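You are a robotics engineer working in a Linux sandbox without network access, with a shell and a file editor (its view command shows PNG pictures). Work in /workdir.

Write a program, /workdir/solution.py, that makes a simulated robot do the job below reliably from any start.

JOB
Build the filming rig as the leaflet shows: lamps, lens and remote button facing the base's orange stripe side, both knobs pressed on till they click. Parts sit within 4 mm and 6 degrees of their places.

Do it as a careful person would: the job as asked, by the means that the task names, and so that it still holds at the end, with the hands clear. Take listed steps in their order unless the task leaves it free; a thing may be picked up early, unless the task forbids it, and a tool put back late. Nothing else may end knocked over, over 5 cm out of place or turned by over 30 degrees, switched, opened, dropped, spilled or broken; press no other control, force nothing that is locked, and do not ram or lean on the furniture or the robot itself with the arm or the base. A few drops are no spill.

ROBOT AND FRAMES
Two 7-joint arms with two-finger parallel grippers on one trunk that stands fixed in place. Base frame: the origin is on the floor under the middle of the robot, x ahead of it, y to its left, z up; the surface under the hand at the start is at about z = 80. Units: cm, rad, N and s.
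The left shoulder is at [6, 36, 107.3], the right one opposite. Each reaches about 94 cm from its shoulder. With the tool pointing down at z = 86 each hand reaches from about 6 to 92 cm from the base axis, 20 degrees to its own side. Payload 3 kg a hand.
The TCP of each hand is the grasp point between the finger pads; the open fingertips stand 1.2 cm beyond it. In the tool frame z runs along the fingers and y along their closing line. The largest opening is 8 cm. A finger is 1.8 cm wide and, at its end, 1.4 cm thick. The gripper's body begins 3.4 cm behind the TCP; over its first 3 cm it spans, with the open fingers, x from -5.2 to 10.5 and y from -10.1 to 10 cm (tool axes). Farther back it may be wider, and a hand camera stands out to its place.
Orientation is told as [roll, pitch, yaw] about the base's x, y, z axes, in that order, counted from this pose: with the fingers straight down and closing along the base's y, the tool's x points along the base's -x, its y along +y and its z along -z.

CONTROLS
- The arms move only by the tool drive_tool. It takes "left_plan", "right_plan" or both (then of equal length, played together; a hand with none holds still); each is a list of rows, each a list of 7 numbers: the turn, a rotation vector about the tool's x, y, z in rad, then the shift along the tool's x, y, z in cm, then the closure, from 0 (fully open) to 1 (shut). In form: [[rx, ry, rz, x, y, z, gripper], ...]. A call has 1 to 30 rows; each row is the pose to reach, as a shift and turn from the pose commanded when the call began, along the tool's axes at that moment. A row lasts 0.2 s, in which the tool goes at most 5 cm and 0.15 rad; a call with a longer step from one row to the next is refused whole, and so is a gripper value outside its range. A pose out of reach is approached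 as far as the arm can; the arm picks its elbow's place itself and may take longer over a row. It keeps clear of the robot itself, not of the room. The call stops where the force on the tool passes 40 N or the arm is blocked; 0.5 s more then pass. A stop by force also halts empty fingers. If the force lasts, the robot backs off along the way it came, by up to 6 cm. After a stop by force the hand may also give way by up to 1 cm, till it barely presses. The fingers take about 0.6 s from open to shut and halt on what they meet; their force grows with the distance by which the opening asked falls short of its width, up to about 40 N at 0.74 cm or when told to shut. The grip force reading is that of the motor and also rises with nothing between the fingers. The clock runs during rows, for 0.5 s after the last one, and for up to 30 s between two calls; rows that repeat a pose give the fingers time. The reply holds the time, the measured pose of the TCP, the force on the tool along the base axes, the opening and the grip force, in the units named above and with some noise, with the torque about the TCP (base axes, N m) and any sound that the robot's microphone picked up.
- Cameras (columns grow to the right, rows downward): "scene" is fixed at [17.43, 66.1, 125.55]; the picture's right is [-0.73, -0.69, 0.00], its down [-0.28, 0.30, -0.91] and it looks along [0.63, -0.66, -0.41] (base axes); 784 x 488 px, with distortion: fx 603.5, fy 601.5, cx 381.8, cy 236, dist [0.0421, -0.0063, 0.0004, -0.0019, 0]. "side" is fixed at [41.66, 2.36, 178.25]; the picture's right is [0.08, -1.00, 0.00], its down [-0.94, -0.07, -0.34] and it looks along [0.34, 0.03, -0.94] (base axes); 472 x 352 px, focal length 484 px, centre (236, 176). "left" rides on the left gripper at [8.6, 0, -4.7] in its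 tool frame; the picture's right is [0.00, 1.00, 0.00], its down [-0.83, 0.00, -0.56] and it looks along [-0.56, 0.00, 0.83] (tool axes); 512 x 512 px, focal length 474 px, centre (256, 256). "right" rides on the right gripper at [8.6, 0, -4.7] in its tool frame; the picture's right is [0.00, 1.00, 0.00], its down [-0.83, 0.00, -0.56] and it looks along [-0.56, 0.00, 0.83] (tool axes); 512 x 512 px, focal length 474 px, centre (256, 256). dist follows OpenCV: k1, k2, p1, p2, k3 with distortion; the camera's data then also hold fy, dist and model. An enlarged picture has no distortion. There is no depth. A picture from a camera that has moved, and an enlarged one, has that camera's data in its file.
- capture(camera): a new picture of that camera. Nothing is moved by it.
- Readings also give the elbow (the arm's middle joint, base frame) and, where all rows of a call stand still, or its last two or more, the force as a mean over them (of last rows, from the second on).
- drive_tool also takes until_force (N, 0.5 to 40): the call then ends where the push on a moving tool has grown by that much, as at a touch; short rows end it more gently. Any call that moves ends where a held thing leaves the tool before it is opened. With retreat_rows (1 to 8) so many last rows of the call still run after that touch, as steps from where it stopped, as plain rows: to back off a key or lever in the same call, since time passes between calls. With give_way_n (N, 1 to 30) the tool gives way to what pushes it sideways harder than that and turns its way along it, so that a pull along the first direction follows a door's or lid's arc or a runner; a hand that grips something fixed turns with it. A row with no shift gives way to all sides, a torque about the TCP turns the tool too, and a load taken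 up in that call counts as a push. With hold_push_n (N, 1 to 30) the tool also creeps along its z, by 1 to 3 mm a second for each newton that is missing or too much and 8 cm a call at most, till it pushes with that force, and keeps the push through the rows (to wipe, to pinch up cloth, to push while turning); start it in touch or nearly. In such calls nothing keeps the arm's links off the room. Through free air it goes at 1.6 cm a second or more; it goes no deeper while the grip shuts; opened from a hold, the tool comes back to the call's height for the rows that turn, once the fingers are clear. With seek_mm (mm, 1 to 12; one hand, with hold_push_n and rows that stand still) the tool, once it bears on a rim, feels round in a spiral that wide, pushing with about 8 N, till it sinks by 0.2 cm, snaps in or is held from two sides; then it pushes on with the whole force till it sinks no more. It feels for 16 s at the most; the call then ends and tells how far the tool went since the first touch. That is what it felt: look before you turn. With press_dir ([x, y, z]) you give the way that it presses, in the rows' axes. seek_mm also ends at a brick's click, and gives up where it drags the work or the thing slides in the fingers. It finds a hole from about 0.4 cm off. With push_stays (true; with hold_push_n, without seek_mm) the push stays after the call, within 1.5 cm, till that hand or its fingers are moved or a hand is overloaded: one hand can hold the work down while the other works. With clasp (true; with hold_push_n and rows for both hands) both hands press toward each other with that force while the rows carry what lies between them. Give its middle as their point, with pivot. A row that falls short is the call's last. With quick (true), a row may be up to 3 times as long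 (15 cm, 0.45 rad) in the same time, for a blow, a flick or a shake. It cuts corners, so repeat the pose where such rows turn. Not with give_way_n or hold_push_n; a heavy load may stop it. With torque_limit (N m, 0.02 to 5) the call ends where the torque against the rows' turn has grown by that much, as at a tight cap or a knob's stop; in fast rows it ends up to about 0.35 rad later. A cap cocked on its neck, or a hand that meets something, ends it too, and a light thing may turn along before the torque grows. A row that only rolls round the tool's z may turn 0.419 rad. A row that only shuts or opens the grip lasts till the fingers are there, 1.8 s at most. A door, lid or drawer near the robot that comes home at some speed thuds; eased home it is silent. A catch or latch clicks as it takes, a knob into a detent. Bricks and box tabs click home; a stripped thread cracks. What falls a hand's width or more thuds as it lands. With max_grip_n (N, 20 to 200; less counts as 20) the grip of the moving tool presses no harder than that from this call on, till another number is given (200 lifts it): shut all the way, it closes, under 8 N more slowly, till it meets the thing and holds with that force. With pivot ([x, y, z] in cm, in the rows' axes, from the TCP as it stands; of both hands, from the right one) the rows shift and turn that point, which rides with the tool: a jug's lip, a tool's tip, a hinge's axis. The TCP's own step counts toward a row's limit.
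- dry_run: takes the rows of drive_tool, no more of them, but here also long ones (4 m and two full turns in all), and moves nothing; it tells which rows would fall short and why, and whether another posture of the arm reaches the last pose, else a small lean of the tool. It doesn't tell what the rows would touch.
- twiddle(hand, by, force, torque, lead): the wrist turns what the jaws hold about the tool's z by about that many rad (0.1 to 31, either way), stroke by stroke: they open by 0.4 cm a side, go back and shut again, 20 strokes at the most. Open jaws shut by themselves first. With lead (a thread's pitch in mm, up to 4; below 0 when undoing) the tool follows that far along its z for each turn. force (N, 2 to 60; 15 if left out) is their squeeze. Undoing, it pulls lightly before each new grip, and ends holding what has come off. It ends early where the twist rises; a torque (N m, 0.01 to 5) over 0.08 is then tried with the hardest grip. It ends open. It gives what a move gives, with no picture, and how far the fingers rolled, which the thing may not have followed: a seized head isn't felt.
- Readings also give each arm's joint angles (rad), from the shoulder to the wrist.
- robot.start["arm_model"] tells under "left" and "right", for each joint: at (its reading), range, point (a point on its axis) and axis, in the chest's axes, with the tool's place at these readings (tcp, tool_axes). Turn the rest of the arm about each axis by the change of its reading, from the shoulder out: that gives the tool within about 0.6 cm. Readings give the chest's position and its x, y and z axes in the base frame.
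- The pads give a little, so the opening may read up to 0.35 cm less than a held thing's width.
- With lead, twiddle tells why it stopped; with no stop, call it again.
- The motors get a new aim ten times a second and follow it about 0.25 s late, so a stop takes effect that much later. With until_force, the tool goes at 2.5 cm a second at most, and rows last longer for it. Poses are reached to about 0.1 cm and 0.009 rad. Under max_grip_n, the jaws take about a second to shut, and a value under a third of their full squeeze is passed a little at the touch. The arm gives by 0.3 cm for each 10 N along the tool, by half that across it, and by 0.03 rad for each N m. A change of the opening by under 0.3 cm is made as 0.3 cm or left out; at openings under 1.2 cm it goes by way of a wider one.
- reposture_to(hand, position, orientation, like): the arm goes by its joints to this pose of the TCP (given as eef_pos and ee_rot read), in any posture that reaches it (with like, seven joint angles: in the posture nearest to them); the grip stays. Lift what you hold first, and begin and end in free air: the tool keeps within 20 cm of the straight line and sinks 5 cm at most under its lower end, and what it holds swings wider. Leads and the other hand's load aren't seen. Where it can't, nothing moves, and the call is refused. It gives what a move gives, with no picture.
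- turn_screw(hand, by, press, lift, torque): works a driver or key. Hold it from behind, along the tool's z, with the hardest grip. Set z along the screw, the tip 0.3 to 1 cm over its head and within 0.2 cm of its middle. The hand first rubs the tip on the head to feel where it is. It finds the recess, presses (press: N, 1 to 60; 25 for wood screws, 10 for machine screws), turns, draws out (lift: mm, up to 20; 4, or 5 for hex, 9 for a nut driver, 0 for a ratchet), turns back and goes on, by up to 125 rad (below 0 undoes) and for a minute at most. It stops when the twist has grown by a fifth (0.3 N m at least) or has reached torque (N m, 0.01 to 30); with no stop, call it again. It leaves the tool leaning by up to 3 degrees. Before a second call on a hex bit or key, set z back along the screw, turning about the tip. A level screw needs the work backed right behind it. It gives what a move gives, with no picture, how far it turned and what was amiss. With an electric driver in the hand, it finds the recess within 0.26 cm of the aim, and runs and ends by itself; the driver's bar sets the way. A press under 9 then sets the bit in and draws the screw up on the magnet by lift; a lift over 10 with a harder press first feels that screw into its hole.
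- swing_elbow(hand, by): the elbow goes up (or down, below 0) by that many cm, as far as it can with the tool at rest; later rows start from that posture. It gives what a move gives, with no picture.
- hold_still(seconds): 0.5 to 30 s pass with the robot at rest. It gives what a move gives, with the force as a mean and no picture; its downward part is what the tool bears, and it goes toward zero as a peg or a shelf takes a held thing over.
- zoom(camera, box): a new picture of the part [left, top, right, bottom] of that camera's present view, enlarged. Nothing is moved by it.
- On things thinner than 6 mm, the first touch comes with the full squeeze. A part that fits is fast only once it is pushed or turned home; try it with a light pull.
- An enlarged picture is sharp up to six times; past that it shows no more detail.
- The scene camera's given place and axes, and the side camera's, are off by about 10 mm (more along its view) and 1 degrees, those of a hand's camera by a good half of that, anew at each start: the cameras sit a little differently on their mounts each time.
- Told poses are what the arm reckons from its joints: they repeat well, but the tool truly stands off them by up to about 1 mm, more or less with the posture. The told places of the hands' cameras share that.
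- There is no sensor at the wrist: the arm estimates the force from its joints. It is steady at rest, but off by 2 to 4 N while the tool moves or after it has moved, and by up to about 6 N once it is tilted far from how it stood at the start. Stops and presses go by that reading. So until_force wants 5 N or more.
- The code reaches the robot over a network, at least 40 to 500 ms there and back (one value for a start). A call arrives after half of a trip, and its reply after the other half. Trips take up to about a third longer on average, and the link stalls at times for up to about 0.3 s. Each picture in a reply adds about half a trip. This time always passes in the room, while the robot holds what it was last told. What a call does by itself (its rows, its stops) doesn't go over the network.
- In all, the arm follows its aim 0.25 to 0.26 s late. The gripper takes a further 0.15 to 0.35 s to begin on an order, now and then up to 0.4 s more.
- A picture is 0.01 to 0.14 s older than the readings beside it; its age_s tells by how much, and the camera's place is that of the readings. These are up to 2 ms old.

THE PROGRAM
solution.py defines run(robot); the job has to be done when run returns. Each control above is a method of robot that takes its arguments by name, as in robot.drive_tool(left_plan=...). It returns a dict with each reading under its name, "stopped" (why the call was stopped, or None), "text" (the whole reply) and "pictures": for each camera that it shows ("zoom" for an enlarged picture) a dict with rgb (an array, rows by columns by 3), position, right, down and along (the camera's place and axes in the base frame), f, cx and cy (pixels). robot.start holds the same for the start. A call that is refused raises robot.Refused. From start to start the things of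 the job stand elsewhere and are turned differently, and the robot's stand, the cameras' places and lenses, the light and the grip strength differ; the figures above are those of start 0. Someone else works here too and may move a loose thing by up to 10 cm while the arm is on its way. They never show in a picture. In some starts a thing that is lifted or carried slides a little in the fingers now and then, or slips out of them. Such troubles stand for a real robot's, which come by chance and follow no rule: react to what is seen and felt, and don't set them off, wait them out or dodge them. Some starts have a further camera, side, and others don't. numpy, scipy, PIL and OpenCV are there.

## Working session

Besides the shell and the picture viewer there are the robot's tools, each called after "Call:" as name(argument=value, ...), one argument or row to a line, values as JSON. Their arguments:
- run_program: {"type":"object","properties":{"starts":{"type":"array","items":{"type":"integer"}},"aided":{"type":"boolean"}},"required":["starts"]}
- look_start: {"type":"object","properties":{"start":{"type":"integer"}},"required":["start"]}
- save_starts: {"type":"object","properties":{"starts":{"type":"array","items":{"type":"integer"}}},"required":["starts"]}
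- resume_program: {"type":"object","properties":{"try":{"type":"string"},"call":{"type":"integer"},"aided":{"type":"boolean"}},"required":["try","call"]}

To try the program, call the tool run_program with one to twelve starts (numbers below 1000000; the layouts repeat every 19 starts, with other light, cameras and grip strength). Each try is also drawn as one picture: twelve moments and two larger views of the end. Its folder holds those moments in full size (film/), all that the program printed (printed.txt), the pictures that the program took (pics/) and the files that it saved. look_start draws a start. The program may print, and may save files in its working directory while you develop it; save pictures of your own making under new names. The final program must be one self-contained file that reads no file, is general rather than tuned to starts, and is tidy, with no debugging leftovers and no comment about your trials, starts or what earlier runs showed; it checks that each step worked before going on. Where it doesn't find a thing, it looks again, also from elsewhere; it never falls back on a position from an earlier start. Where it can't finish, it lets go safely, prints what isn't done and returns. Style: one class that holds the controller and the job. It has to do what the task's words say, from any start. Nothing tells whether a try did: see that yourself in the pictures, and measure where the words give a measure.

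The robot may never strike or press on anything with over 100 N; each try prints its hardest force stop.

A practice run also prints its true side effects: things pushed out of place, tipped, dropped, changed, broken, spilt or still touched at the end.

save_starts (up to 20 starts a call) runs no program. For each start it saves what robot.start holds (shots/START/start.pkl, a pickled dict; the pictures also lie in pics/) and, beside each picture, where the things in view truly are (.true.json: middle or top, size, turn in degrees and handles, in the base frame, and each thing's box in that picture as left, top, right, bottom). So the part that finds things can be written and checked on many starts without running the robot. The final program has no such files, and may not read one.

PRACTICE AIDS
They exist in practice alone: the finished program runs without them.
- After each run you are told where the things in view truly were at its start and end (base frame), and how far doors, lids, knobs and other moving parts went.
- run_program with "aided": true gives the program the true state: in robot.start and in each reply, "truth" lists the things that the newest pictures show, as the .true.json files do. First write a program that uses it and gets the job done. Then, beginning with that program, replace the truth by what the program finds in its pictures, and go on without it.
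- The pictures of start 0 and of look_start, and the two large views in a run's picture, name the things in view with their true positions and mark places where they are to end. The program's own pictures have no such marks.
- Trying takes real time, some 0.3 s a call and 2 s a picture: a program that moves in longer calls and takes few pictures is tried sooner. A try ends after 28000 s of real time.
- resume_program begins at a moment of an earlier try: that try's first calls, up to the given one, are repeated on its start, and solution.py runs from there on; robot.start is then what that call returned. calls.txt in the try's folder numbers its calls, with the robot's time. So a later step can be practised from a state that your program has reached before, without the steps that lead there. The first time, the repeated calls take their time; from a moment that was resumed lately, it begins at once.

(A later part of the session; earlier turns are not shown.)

```bash
cd /workdir && cat src/a_geometry.py src/d_plan.py dev/harness.py
```

```text
"""Builds the filming rig with two arms, guided by the hand cameras.

Every part is known by its shape. Its pose is found by fitting that shape's edges and colours to pictures. A search
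over grasps then picks a hand and a grip that reach both the part and its seat without touching anything else.
Units are cm, rad and N. A part's frame has its origin under its middle, z up, and its front toward -x.
"""
import itertools
import re
from types import SimpleNamespace as Record

import cv2
import numpy as np
from numpy.linalg import inv as inverse
from scipy.optimize import least_squares
from scipy.spatial.transform import Rotation

X, Y, Z = np.eye(3)
CORNERS = np.array(list(itertools.product((-1, 1), repeat=3)))


# ---------------------------------------------------------------- geometry

def frame(rotation=np.eye(3), position=(0, 0, 0)):
    """A 4 x 4 pose, or a stack of them."""
    out = np.zeros(np.broadcast_shapes(np.shape(rotation)[:-2], np.shape(position)[:-1]) + (4, 4))
    out[..., :3, :3], out[..., :3, 3], out[..., 3, 3] = rotation, position, 1
    return out


def shift(vector):
    return frame(position=vector)


def turn(vector):
    vector = np.asarray(vector, float)
    return frame(Rotation.from_rotvec(vector.reshape(-1, 3)).as_matrix().reshape(vector.shape + (3,)))


def apply(pose, points):
    return points @ np.swapaxes(pose[..., :3, :3], -1, -2) + (pose[..., None, :3, 3] if pose.ndim > 2 else pose[:3, 3])


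def nudge(pose, change):
    """Shifts a pose by change[:3] and turns it about its origin by change[3:], both along the outer axes."""
    return frame(turn(change[..., 3:6])[..., :3, :3] @ pose[..., :3, :3], pose[..., :3, 3] + change[..., :3])


def difference(pose, start):
    """The nudge that takes start to pose."""
    rotation = Rotation.from_matrix(pose[..., :3, :3] @ np.swapaxes(start[..., :3, :3], -1, -2))
    return np.concatenate([pose[..., :3, 3] - start[..., :3, 3], rotation.as_rotvec()], -1)


def doubt(position, rotation, lever=(0, 0, 0)):
    """The covariance of a nudge, from its deviations; lever leads from the centre of turning to the origin."""
    root = np.diag(np.r_[np.broadcast_to(position, 3), np.broadcast_to(rotation, 3)]).astype(float)
    root[:3, 3:] = np.cross(root[3:, 3:], lever).T
    return root @ root.T


def norm(v):
    return np.linalg.norm(v, axis=-1)


def unit(v):
    return v / (norm(v)[..., None] + 1e-12)


def dot(a, b):
    return (a * b).sum(-1)


def between(a, b, step):
    """The middles of equal stretches from a to b, each about step long."""
    count = max(1, round(np.linalg.norm(np.subtract(b, a)) / step))
    return a + np.multiply.outer((np.arange(count) + 0.5) / count, np.subtract(b, a))


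# ---------------------------------------------------------------- the parts' handling and the leaflet's steps

def handling(turns, *grips, racked=False, either_end=False, squeeze=None):
    """turns: in how many yaws the part is the same. A grip is (closing axis, width, offsets across, heights)."""
    return Record(turns=turns, grips=grips, racked=racked, either_end=either_end, squeeze=squeeze)


ROUND = 12
FILTER = handling(2, (X, 0.3, (0, 0.8, -0.8), (7.9, 7.5)), (Y, 2.4, (0, 0.3, -0.3, 1.13, -1.13), (7.2, 7.5, 6.8)),
                  racked=True)
PARTS = {
    'battery': handling(2, (Y, 3.8, (0.35, -0.35, 0.7, -0.7), (4.3, 4.6)), (X, 1.6, (0,), (4.2,))),
    'knob': handling(ROUND, (Y, 1.8, (0, 0.62, -0.62), (1.45, 1.7, 0.9))),
    'windshield': handling(ROUND, (Y, 3.4, (0,), (3.3,)), squeeze=0.52),
    'blue filter': FILTER,
    'orange filter': FILTER,
    'lamp': handling(1, (Y, 5.6, (0,), (5,)), (X, 2.6, (0, 1.2, -1.2), (5, 5.8))),
    'cradle': handling(2, (Y, 6.2, (0,), (3, 3.4, 3.8)), (X, 3.6, (0, 1.5, -1.5), (3, 3.4, 3.8))),
    'camera': handling(1, (Y, 5.38, (0, 0.3, -0.3), (3.4,)), (X, 2.78, (-1.55,), (3.7,))),
    'long post': handling(4, (Y, 1.58, (0, 0.7, -0.7), (9.3,)), racked=True, either_end=True),
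    'short post': handling(4, (Y, 1.58, (0, 0.7, -0.7), (5.9, 6.6)), racked=True, either_end=True),
    'remote': handling(1, (Y, 3, (0, 0.88, -0.88), (4.2,)), racked=True),
    'microphone': handling(ROUND, (Y, 1.8, (0, 0.62, -0.62), (5.9,)), racked=True),
}


def joint(name, kind, parent, seat, depth, clicks=False):
    """seat: the part's origin in its parent's frame; depth: how far it slides in."""
    return Record(name=name, kind=kind, parent=parent, seat=shift(seat), depth=depth, clicks=clicks)


STEPS = [
    joint('microphone', 'microphone', 'base', (-2.6, 5.6, 1.6), 2),
    joint('remote', 'remote', 'base', (-2.6, -5.6, 1.6), 1.6),
    joint('windshield', 'windshield', 'microphone', (0, 0, 4.5), 2.8),
    joint('right post', 'long post', 'base', (1.8, -11, 1.6), 2.4),
    joint('short post', 'short post', 'base', (1.8, 0, 1.6), 2.4),
    joint('left post', 'long post', 'base', (1.8, 11, 1.6), 2.4),
    joint('cradle', 'cradle', 'short post', (0, 0, 5.2), 1.8),
    joint('camera', 'camera', 'cradle', (0, 0, 2.27), 1.23),
    joint('right lamp', 'lamp', 'right post', (0, 0, 8.8), 2.2),
    joint('left lamp', 'lamp', 'left post', (0, 0, 8.8), 2.2),
    joint('right battery', 'battery', 'right lamp', (2.165, 0, 0.4), 2.4),
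    joint('left battery', 'battery', 'left lamp', (2.165, 0, 0.4), 2.4),
    joint('orange filter', 'orange filter', 'left lamp', (-1.53, 0, 0.38), 5.8),
    joint('blue filter', 'blue filter', 'right lamp', (-1.53, 0, 0.38), 5.8),
    joint('right knob', 'knob', 'right lamp', (0.1, 0, 6.2), 0.8, clicks=True),
    joint('left knob', 'knob', 'left lamp', (0.1, 0, 6.2), 0.8, clicks=True),
]


# ---------------------------------------------------------------- reach and clearance

DOWN = frame(np.diag([-1, 1, -1]))
LEANS = np.radians([0, 7, 15, 24, 34, 45, 56, 66, 78, 90, 112, 124, 135, 146, 180])
LEANS = np.r_[LEANS, -LEANS[1:-1]]


def surroundings(mat):
    """The table under the mat, the leaflet that leans behind it, and the wall."""
    return [Record(form=boxes(spans), pose=mat @ pose) for pose, spans in (
        (np.eye(4), (80, 120, (-9, -0.5))), (shift(17 * X) @ turn(0.4 * Y), ((0, 9), 28, (0, 32))),
        (shift(27 * X), ((0, 9), 120, (0, 90))))]


def clearance(poses, form, things, enough=2.5):
    """For each pose of a form, its least gap to the things, up to enough; not above 0 where they collide."""
    def near(offsets, spans):
        return np.nonzero((np.abs(offsets) - spans).max(-1) < enough)

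    gaps, rotations, mine = np.full(len(poses), enough), poses[:, :3, :3], form.solids
    centres, spans = apply(poses, mine[:, :3]), mine[:, 3:] @ np.abs(rotations).transpose(0, 2, 1)
    for thing in things:
        theirs, their_axes = thing.form.solids, thing.pose[:3, :3]
        which, box = near(centres - apply(thing.pose, thing.form.middle), spans + np.abs(their_axes) @ thing.form.half)
        offsets = apply(inverse(thing.pose), centres[which, box])[:, None] - theirs[:, :3]
        own = rotations[which].transpose(0, 2, 1) @ their_axes
        pair, other = near(offsets, mine[box, None, 3:] @ np.abs(own) + theirs[:, 3:])
        own = own[pair]
        axes = np.concatenate([own, 0 * own + np.eye(3), *(unit(np.cross(own, axis)) for axis in (X, Y, Z))], 1)
        apart = (np.abs(axes @ offsets[pair, other, :, None]) - np.abs(axes) @ theirs[other, 3:, None]
                 - np.abs(axes @ own.transpose(0, 2, 1)) @ mine[box[pair], 3:, None])
        np.minimum.at(gaps, which[pair], apart.max((1, 2), initial=-9))
    return gaps


def spare_reach(hand, tools):
    """How much farther the arm could stretch at these poses of the tool."""
    approach = tools[..., :3, 2]
    wrist = tools[..., :3, 3] - 20.7 * approach - hand.shoulder
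    return 71.9 - np.hypot(dot(wrist, approach), norm(np.cross(wrist, approach)) - 8.8)


def within_reach(hand, tools, spare=0.8):
    """The poses, drawn toward the shoulder as far as is needed."""
    for _ in range(3):
        inward = unit((hand.shoulder - tools[..., :3, 3]) * [1, 1, 0])
        tools = shift(inward * np.maximum(spare - spare_reach(hand, tools), 0)[..., None]) @ tools
    return tools


def bearing(hand, tools):
    """The tool's lean from straight down (a rotation vector), its yaw, and how far that is from mid wrist range."""
    approach, outward = tools[..., :3, 2], tools[..., :3, 3] - 20.7 * tools[..., :3, 2] - hand.shoulder
    lean = unit(np.cross(-Z, approach)) * np.arccos(np.clip(-approach[..., 2:], -1, 1))
    upright = turn(-lean) @ tools
    middle = np.arctan2(outward[..., 1], outward[..., 0]) - hand.side * np.pi / 4
    wound = (np.arctan2(-upright[..., 1, 0], -upright[..., 0, 0]) - middle + np.pi) % (2 * np.pi) - np.pi
    return lean, middle + wound, wound


def path(hand, stops, pace=4.6, spin=0.125):
    """Poses from the first stop through the others, pace and spin apart at most, keeping the wrist in its range."""
    lean, yaw, _ = bearing(hand, np.array(stops))
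    knots = np.c_[np.array(stops)[:, :3, 3], lean, yaw]
    legs = np.diff(knots, axis=0)
    turns = np.hypot(norm(legs[:, 3:6]), legs[:, 6]) + norm(legs[:, 3:6]) * np.minimum(np.abs(legs[:, 6]), 0.3)
    counts = np.ceil(np.maximum(norm(legs[:, :3]) / pace, turns / spin) + 1e-6).astype(int)
    rows = np.concatenate([np.linspace(a, b, n + 1)[1:] for a, b, n in zip(knots, knots[1:], counts)])
    return shift(rows[:, :3]) @ turn(rows[:, 3:6]) @ turn(np.outer(rows[:, 6], Z)) @ DOWN


def raised(pose, height):
    return shift(np.multiply.outer(height, Z)) @ pose


def symmetries(kind):
    yaws = turn(np.outer(np.arange(PARTS[kind].turns) * 2 * np.pi / PARTS[kind].turns, Z))
    middle = SHAPES[kind].middle
    over = shift(middle) @ turn(np.pi * X) @ shift(-middle)
    return np.r_[yaws, over @ yaws] if PARTS[kind].either_end else yaws


def nearest_alike(kind, pose, wanted):
    """The same part in the same place, its frame turned as near to wanted as its symmetry allows."""
    if PARTS[kind].turns == ROUND:
        across = inverse(pose) @ wanted
        return pose @ turn(Z * np.arctan2(across[1, 0] - across[0, 1], across[0, 0] + across[1, 1]))
    alike = pose @ symmetries(kind)
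    return alike[norm(difference(alike, wanted)[:, 3:]).argmin()]


def grasps(kind):
    """The ways to hold a part: for each grip its width, and the tool's poses in the part's frame with their costs."""
    part, ways = Record(form=SHAPES[kind], pose=np.eye(4)), []
    for rank, (axis, width, offsets, heights) in enumerate(PARTS[kind].grips):
        poses, costs = [], []
        for offset, height, lean, closing in itertools.product(offsets, heights, LEANS, (axis, -axis)):
            level = height if abs(lean) < 1.6 else 2 * part.form.middle[2] - height
            poses.append(shift(offset * np.cross(axis, Z) + level * Z) @ turn(lean * axis)
                         @ frame(np.c_[np.cross(Z, closing), closing, -Z]))
            costs.append(0.4 * rank + 0.6 * abs(offset) + 0.6 * abs(height - heights[0]))
        poses = np.array(poses)
        pads = apply(poses, np.array([[x, 0, z] for x in (-0.5, 0, 0.5) for z in (-0.3, 0.2, 0.7, 1.1)]))
        bearing_on = inside(part, pads + (width / 2 - 0.1) * axis) & inside(part, pads - (width / 2 - 0.1) * axis)
        fits = (clearance(poses, hand_form(width + 0.4, width + 1), [part]) > 0.1) & (bearing_on.sum(1) > 1)
        ways.append(Record(width=width, poses=poses[fits], costs=(costs + 2 / (bearing_on.sum(1) + 0.1))[fits]))
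    return ways


def efforts(hands, places, way, wanted, obstacles, rise, lean_cost):
    """The cost, by hand, place and grasp, of holding a part there and of lifting it by rise; infinite if it can't.

    wanted tells, by hand and grasp, which are worth the reckoning.
    """
    chosen = wanted.any(0)
    tools = (places[:, None] @ way.poses[chosen]).reshape(-1, 4, 4)
    costs = np.zeros((len(hands), len(tools)))
    for cost, hand, worth in zip(costs, hands, np.tile(wanted[:, chosen], len(places))):
        spare = np.minimum(spare_reach(hand, tools), spare_reach(hand, raised(tools, rise)))
        lean, _, wound = bearing(hand, tools)
        cost += (lean_cost * dot(lean, lean) + 0.7 * np.exp(np.minimum(1 - spare, 5)) + (wound / 2.3) ** 8
                 + 0.1 * np.abs(wound - hand.side * np.pi / 4))
        cost[(spare < 0.4) | (norm(lean) > 1.65) | (np.abs(wound) > 2.7) | ~worth] = np.inf
    gaps, form = np.where(np.isfinite(costs).any(0), 1.5, -1), hand_form(way.width, way.width + 1.2)
    for swept in (tools, tools @ shift(-2 * Z), tools @ shift(-4.5 * Z), raised(tools, rise)):
        able = gaps > -0.15
        gaps[able] = np.minimum(gaps[able], clearance(swept[able], form, obstacles, 1.5))
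    totals = np.full((len(hands), len(places), len(chosen)), np.inf)
    costs += np.where(gaps > -0.15, 0.2 / np.maximum(gaps, 0.1) + 50 * np.maximum(0.11 - gaps, 0), np.inf)
    totals[..., chosen] = costs.reshape(len(hands), len(places), -1)
    return totals




# ================================================================ DEV HARNESS
import pickle as _pk, time as _tm, traceback as _tb
np.set_printoptions(precision=3, suppress=True, linewidth=200)
_LOG = []; _F = [None]; _B = [None]; _N = [0]
def _w(*a):
    b = _B[0]
    if _F[0]: print(f"[{b.reading.get('time_s', 0):6.1f} c{_N[0]}]", *a, file=_F[0], flush=True)
def _snapthing(t): return dict(kind=t.kind, pose=t.pose.copy(), cov=t.cov, lost=t.lost, step=t.step and t.step.name)
def _state(b):
    return dict(things=[_snapthing(t) for t in b.things], floor=b.floor, mat=b.mat and b.mat.pose,
                hands=[{k: (v if k != 'load' else v and [t is v for t in b.things].index(True)) for k, v in vars(h).items()} for h in b.hands], working=b.working and b.working.name)
class _Spy:
    def __init__(s, r): s._r = r; s.start = r.start; s.Refused = r.Refused
    def __getattr__(s, n):
        f = getattr(s._r, n)
        def g(**k):
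            _N[0] += 1
            try: r = f(**k)
            except Exception as e: _w('REFUSED', n, str(e)[:300]); raise
            if n == 'zoom':
                d = dict(r['pictures']['zoom']); d['jpg'] = cv2.imencode('.png', d.pop('rgb'))[1]
                _LOG.append(dict(data=d, cam=k['camera'], call=_N[0], state=_state(_B[0]), width=_B[0].reading[k['camera'] + '_grip_width'], fits=[], truth=r.get('truth')))
                _w('picture', len(_LOG) - 1)
            elif n == 'dry_run':
                if 'every row is in reach' not in r['text']: _w('dry', r['text'][:260].replace('\n', ' '))
            else:
                h = 'left' if 'left_plan' in k else 'right'
                o = {a: b for a, b in k.items() if not a.endswith('_plan')}
                extra = [l for l in r['text'].split('\n') if any(w in l for w in ('sound', 'heard', 'click', 'thud', 'first touch', 'short'))]
                _w(n[:5], h[0], len(k.get(h + '_plan', [])), o or '', r[h + '_eef_pos'], 'F', r[h + '_contact_force'], 'w', r[h + '_grip_width'], (r['stopped'] or '')[:70], *extra)
            return r
        return g
def _wrap(name, after=None):
    f = getattr(RigBuilder, name)
    def g(self, *a, **k):
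        t0 = _tm.process_time()
        try: r = f(self, *a, **k)
        except Exception as e:
            _w('EXC in', name, repr(e)); raise
        if after: after(self, r, _tm.process_time() - t0, *a)
        return r
    setattr(RigBuilder, name, g)
_obs = observe
def observe(picture, form, belief, others=()):
    r = _obs(picture, form, belief, others)
    kind = next((k for k, v in SHAPES.items() if v is form), 'fingers')
    if _B[0] and _B[0].mat is not None:
        d = r and difference(r.pose, belief.pose)
        _w('  obs', kind, r and f'q{r.quality:.2f} s{r.share:.2f} d{d[:3].round(2)} {np.degrees(d[3:]).round(1)} sd{np.sqrt(np.diag(r.cov))[:3].round(2)}')
        if _LOG: _LOG[-1]['fits'].append(dict(kind=kind, prior=belief.pose, cov=belief.cov, pose=r and r.pose, q=r and r.quality))
    return r
def _deg(p): return np.degrees(difference(p, np.eye(4))[3:]).round(1)
def _after_survey(b, r, t):
    _w('survey cpu', round(t), 'floor', round(b.floor, 3), 'mat', b.mat.pose[:3, 3], 'eyes', *[difference(h.eye, h.mount) for h in b.hands])
    for t in b.things: _w('  ', t.kind, 'LOST' if t.lost else (apply(t.pose, t.form.middle).round(2), _deg(t.pose)))
def _after_plan(b, m, t, step):
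    o = [(np.degrees(bearing(m.hand, p)[0][:2]).round(), round(np.degrees(bearing(m.hand, p)[1])), round(float(spare_reach(m.hand, p)), 1)) for p in (m.part.pose @ m.alike @ m.grasp, m.place @ m.grasp)]
    _w('PLAN', step.name, m.hand.name, f'cost {m.cost:.1f} w{m.width}', '' if m.joint is step else 'STATION ' + (m.joint.name if m.joint else str(m.place[:3, 3].round())), m.grasp[:3, 3], *o[0], '->', *o[1], f'cpu {t:.1f}')
def _after_step(b, r, t, step):
    if step.name in b.rig:
        seat = b.rig[step.parent].pose @ step.seat
        d = difference(nearest_alike(step.kind, b.rig[step.name].pose, seat), seat)
        _w('DONE', step.name, d[:3].round(2), np.degrees(d[3:]).round(1), 'abs', apply(b.rig[step.name].pose, SHAPES[step.kind].middle).round(2), _deg(b.rig[step.name].pose))
def _after_find(b, r, t, part):
    _w('FOUND', part.kind, apply(part.pose, part.form.middle).round(2), _deg(part.pose), 'cpu', round(t))
def _after_inspect(b, r, t):
    _w('INSPECTED open', [s.name for s in b.open_steps()][:3], 'lost', [t.kind for t in b.things if t.lost])
_wrap('survey', _after_survey); _wrap('plan', _after_plan); _wrap('advance', _after_step); _wrap('find_again', _after_find); _wrap('inspect', _after_inspect)
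for _n in ('take', 'insert', 'stand', 'press_knob', 'recover', 'set_down'): _wrap(_n, (lambda n: lambda b, r, t, *a: _w('<', n, r if isinstance(r, (bool, np.bool_)) else ''))(_n))
_init = RigBuilder.__init__
def _newinit(self, robot):
    _B[0] = self; _init(self, _Spy(robot))
RigBuilder.__init__ = _newinit
_run = run
def run(robot):
    _F[0] = open('trace.txt', 'w')
    try: _run(robot)
    except Exception:
        _w(_tb.format_exc()); print('FAILED', _tb.format_exc()[-400:])
    finally:
        b = _B[0]
        _pk.dump(dict(log=_LOG, end=_state(b)), open('log.pkl', 'wb'))
        print('time', b.reading['time_s'], 'done', len(b.rig) - 1)
```

```bash
cd /workdir && cat src/b_shapes.py
```

```text
# ---------------------------------------------------------------- shapes
# A piece lists edge samples (point, tangent, the two faces' normals, bevel radius), flank samples of round pieces
# (point on the axis, axis, radius, outward slope, side), skin samples (point, normal, colour) and a solid box.

RED, TEAL, YELLOW, BLUE, ORANGE, GOLD, PALE, SILVER, DARK, SLATE, CREAM = range(11)
COLOUR_RANGES = np.array([  # from and to, of log(red / green), log(blue / green) and log(brightness / 100)
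    [0.4, 1.3, -0.3, 0.3, -1, 1], [-1, -0.2, -0.25, 0.2, -1.2, 1], [0.03, 0.33, -1.6, -0.55, -0.6, 1],
    [-1, -0.25, 0.3, 0.9, -1, 1], [0.37, 0.9, -1.3, -0.35, -1, 1], [0, 0.33, -1, -0.35, -1.2, 1],
    [-0.12, 0.19, -0.3, 0.2, -0.25, 1], [-0.12, 0.17, -0.15, 0.2, -0.7, 1], [-0.17, 0.2, -0.15, 0.3, -3, -0.25],
    [-0.17, 0.11, 0, 0.3, -3, 0.35], [-0.05, 0.22, -0.75, -0.22, -0.5, 1]])


def extent(*spans):
    """Middle and half size of a box; each span is (from, to) or a half size about zero."""
    low, high = np.array([(-s, s) if np.isscalar(s) else sorted(s) for s in spans], float).T
    return (low + high) / 2, (high - low) / 2


def line(a, b, normal, other=None, bevel=0.0, step=0.3):
    rest = np.r_[unit(np.subtract(b, a)), normal, normal if other is None else other, bevel]
    return [np.r_[p, rest] for p in between(a, b, max(step, norm(np.subtract(b, a)) / 30))]


def block(x, y, z, colour, bevel=0.04):
    middle, half = extent(x, y, z)
    inner, edges, skin = half - bevel, [], []
    for k, sign in itertools.product(range(3), (-1, 1)):
        along, a, b = np.roll(np.eye(3), -k, 0) * [[1], [sign], [1]]
        for side in (-b, b):
            centre = middle + (a + side) * inner
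            edges += line(centre - along * inner, centre + along * inner, a, side, bevel)
        for p, q in itertools.product(*(between(-d * inner, d * inner, max(0.5, d @ half / 5)) for d in (along, b))):
            skin.append(np.r_[middle + a * half + p + q, a, colour])
    return Record(edges=edges, flanks=[], skin=skin, solids=[np.r_[middle, half]])


def outline(x, y, z, normal):
    """The rim of a square hole or the border of a flat mark; the span along normal is a single level."""
    middle, half = extent(x, y, z)
    a, b = np.diag(half)[half > 0]
    corners = middle + np.array([a + b, a - b, -a - b, b - a, a + b])
    edges = sum((line(p, q, normal) for p, q in zip(corners, corners[1:])), [])
    return Record(edges=edges, flanks=[], skin=[], solids=[])


def lathe(profile, colour, at=(0, 0, 0), axis=Z, smooth=False):
    """A solid of revolution; the (radius, height) profile runs from its foot to its top."""
    profile = np.array([(0, profile[0][1]), *profile, (0, profile[-1][1])], float)
    normals = unit(np.diff(profile, axis=0))[:, ::-1] * [1, -1]
    count = int(np.clip(24 * profile[:, 0].max(), 12, 32))
    spokes = turn(np.outer(np.arange(count) * 2 * np.pi / count, axis))[:, :3, :3] @ Y
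    edges, flanks, skin = [], [], []
    for (r, h), a, b in zip(profile[1:], normals, normals[1:]):
        edges += [np.r_[at + r * s + h * axis, np.cross(axis, s), a[0] * s + a[1] * axis, b[0] * s + b[1] * axis,
                        -1e-6 * smooth] for s in spokes]
    for a, b, n in zip(profile, profile[1:], normals):
        skin += [np.r_[at + r * s + h * axis, n[0] * s + n[1] * axis, colour]
                 for r, h in between(a, b, 0.6) for s in spokes[::2] if norm(b - a) > 0.25]
        if n[0] > 0.3:
            flanks += [np.r_[at + h * axis, axis, r, n, side] for r, h in between(a, b, 0.3) for side in (-1, 1)]
    low, high = profile[[0, -1], 1]
    half = np.where(axis, (high - low) / 2, profile[:, 0].max())
    return Record(edges=edges, flanks=flanks, skin=skin, solids=[np.r_[at + axis * (low + high) / 2, half]])


def disc(radius, colour, at, axis):
    """A round mark: a button, or the mouth of a round hole."""
    return lathe([(radius, -0.02), (radius, 0.01)], colour, at, axis, smooth=True)


def shape(*pieces):
    """Joins pieces; each sample gets the number of the solid that it belongs to."""
    edges, flanks, skin, solids = [], [], [], []
    for piece in pieces:
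        solids += piece.solids
        for rows, more in ((edges, piece.edges), (flanks, piece.flanks), (skin, piece.skin)):
            rows += [np.r_[row, len(solids) - 1] for row in more]
    return bounded(np.array(solids), edges=np.array(edges), flanks=np.reshape(flanks, (-1, 11)), skin=np.array(skin),
                   aspects=None)


def bounded(solids, **more):
    low, high = (solids[:, :3] - solids[:, 3:]).min(0), (solids[:, :3] + solids[:, 3:]).max(0)
    return Record(solids=solids, middle=(low + high) / 2, half=(high - low) / 2, **more)


def boxes(*spans):
    """A form that is only ever kept clear of."""
    return bounded(np.array([np.concatenate(extent(*span)) for span in spans]))


def level(z):
    return z, z


def fingertips(opening):
    """The fingers' ends, with the edges that the hand's own camera sees, in the tool's frame."""
    pieces = []
    for side in (-1, 1):
        inside, seam, outside = side * (opening / 2 + np.array([0.25, 0.92, 1.43]))
        pad = block(0.9, (inside, seam), (-0.62, 0.9), DARK)
        shell = block(0.9, (seam, outside), (-0.62, 0.9), SILVER)
        ends = (([0.9, seam, -0.62], [0.9, seam, 0.9]), ([0.7, inside, 1.08], [0.7, seam, 1.08]),
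                ([0.9, inside, -0.62], [0.9, seam, -0.62]))
        pad.edges = [row for a, b in ends for row in line(a, b, X, -X, step=0.1)]
        shell.edges = line([0.9, outside, -0.62], [0.9, outside, 0.6], X, -X, step=0.2)
        pieces += [pad, shell]
    return shape(*pieces)


def finger_boxes(narrow, wide):
    """The room that the fingers sweep between two openings, in the tool's frame."""
    return [(x, (side * (narrow / 2 + inner), side * (wide / 2 + outer)), z) for side in (-1, 1)
            for x, inner, outer, z in ((0.9, 0, 1.45, (-0.65, 0.9)), (0.7, 0, 1.45, (0.9, 1.15)),
                                       (1.05, 0.6, 2.6, (-3.4, -0.65)))]


def hand_form(narrow, wide):
    """The fingers, the gripper's body, its socket, the camera with its stalk, and the wrist."""
    return boxes(*finger_boxes(narrow, wide), (2.3, 10.1, (-5, -3.4)), (3.2, 10.1, (-10, -5)),
                 ((-5.2, 0), 1.8, (-8.4, -4.4)), ((7.3, 11), 1.7, (-8.2, -4.2)), ((3, 9), 1, (-10, -6)),
                 (5.5, 5.5, (-15, -10)), (7, 7, (-27, -15)))


POST_SOCKETS = [(1.8, y) for y in (11, 0, -11)]
SHAPES = {
    'base': shape(
        block(5, 15, (0, 1.6), SLATE, 0.45), block((-5.02, -4.9), 2, (0.5, 1.17), ORANGE, 0),
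        lathe([(1.35, 1.6), (1.35, 3.6)], SLATE, (-2.6, 5.6, 0)), disc(1.05, DARK, (-2.6, 5.6, 3.6), Z),
        block((-3.58, -1.62), (-7.5, -3.7), (1.5, 3.2), SLATE, 0.08),
        outline((-3.28, -1.92), (-7.18, -4.02), level(3.2), Z),
        *[piece for x, y in POST_SOCKETS for piece in (
            block((x - 1.3, x + 1.3), (y - 1.3, y + 1.3), (1.5, 4), SLATE, 0.1),
            outline((x - 0.857, x + 0.857), (y - 0.857, y + 0.857), level(4), Z))]),
    'mat': shape(block(13.75, 39.45, (-0.5, 0), PALE)),
    'narrow rack': shape(block(11.5, 2.4, (0, 2), SLATE)),
    'wide rack': shape(block(9.5, 3.4, (0, 2), SLATE)),
    'microphone': shape(
        lathe([(0.9, 0), (0.9, 4.5)], DARK), lathe([(0.9, 4.5), (0.9, 6.9), (0.75, 7.3)], SILVER)),
    'remote': shape(block(0.6, 1.5, (0, 5.2), PALE, 0.2), disc(0.75, RED, (-0.63, 0, 3.8), -X)),
    'windshield': shape(
        lathe([(1.45, 0), (1.7, 0.4), (1.7, 2.8), (1.45, 3.6), (0.7, 4.1), (0.1, 4.2)], YELLOW, smooth=True),
        disc(1.05, DARK, (0, 0, 0), -Z)),
    'short post': shape(block(0.79, 0.79, (0, 7), GOLD)),
    'long post': shape(block(0.79, 0.79, (0, 11), SILVER)),
    'cradle': shape(
        block(1.8, 3.1, (1.9, 3.5), DARK, 0.07), outline(1.5, 2.8, level(3.5), Z),
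        block(1.29, 1.29, (0, 2), DARK, 0.08), outline(0.85, 0.85, level(0), -Z)),
    'camera': shape(
        block(1.39, 2.69, (0, 4.6), PALE, 0.33), disc(0.4, RED, (0, 1.4, 4.65), Z),
        lathe([(1.18, 1.39), (1.18, 2.18)], DARK, (0, -0.8, 3), -X)),
    'lamp': shape(
        block(1.3, 2.8, (0, 6.2), PALE, 0.1), outline(0.85, 0.85, level(0), -Z),
        block((1.2, 3.35), 2.3, (0, 2.8), PALE), outline((1.3, 3.03), 1.95, level(2.8), Z),
        lathe([(0.3, 6.2), (0.3, 6.85), (0.2, 7)], SILVER, (0.1, 0, 0)),
        block((-2.05, -1.3), 2, (0, 0.37), PALE), block((-1.34, -1.25), 2.1, (0.8, 5.75), CREAM, 0),
        *[block(x, side * np.array(y), (0, 5.8), PALE)
          for side in (-1, 1) for x, y in (((-2.05, -1.3), (2.4, 2.8)), ((-2.05, -1.73), (2, 2.4)))]),
    'battery': shape(block(0.8, 1.9, (0, 5.2), TEAL, 0.16), block(0.81, 1.91, (4.4, 4.8), PALE, 0)),
    'orange filter': shape(block(0.15, 2.34, (0, 5.6), ORANGE), block(0.15, 1.2, (5.5, 7.8), ORANGE)),
    'blue filter': shape(block(0.15, 2.34, (0, 5.6), BLUE), block(0.15, 1.2, (5.5, 7.8), BLUE)),
    'knob': shape(lathe([(0.9, 0), (0.9, 1.4), (0.8, 1.5)], RED), disc(0.42, DARK, (0, 0, 0), -Z)),
}


def hidden(points, eye, solids):
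    """For each point and each box (middle, half size): does the box hide the point from eye?"""
    ray = (eye - points)[:, None] + 1e-9
    middle, width = (solids[:, :3] - points[:, None]) / ray, np.abs(solids[:, 3:] / ray)
    enter, leave = (middle - width).max(2), (middle + width).min(2)
    return (leave - np.maximum(enter, 0) > 0.001) & (enter < 1)


def in_sight(form, eye, rows, weights):
    """The rows (point first, solid's number last) that weigh and that no other solid of the form hides."""
    rows, weights = rows[weights > 0.02], weights[weights > 0.02]
    clear = ~(hidden(rows[:, :3], eye, form.solids) & (rows[:, -1:] != np.arange(len(form.solids)))).any(1)
    return np.c_[rows[clear, :-1], weights[clear]]


def edges_seen(form, eye):
    """Rows of point, tangent and weight for the outlines and creases that show from eye."""
    e, f = form.edges, form.flanks
    point, a, b, bevel = e[:, :3], e[:, 6:9], e[:, 9:12], e[:, 12]
    fa, fb = dot(eye - point, a) - bevel, dot(eye - point, b) - bevel
    border = fa * fb < 0
    normal = unit(np.where(border[:, None], a * np.abs(fb)[:, None] + b * np.abs(fa)[:, None], a + b))
    crease = (fa > 0) * (bevel >= 0) * np.where(dot(a, b) > 0.99, 1, 0.5) / (1 + (180 * bevel / norm(eye - point)) ** 2)
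    axis, (radius, outward, upward, side) = f[:, 3:6], f[:, 6:10].T[..., None]
    height = dot(eye - f[:, :3], axis)[:, None]
    across = eye - f[:, :3] - height * axis
    cos = (radius - upward * height / outward) / (norm(across)[:, None] + 1e-9)
    spoke = cos * unit(across) + side * np.sqrt(np.clip(1 - cos ** 2, 0, 1)) * np.cross(axis, unit(across))
    rows = np.r_[np.c_[point + normal * bevel[:, None], e[:, 3:6], e[:, -1]],
                 np.c_[f[:, :3] + spoke * radius, axis * outward - spoke * upward, f[:, -1]]]
    return in_sight(form, eye, rows, np.r_[np.where(border, 1, crease), np.abs(cos[:, 0]) < 0.95])


def skin_seen(form, eye):
    """Rows of point, colour and weight for the faces that show from eye."""
    facing = dot(unit(eye - form.skin[:, :3]), form.skin[:, 3:6])
    return in_sight(form, eye, form.skin[:, [0, 1, 2, 6, 7]], facing * (facing > 0.2))
```

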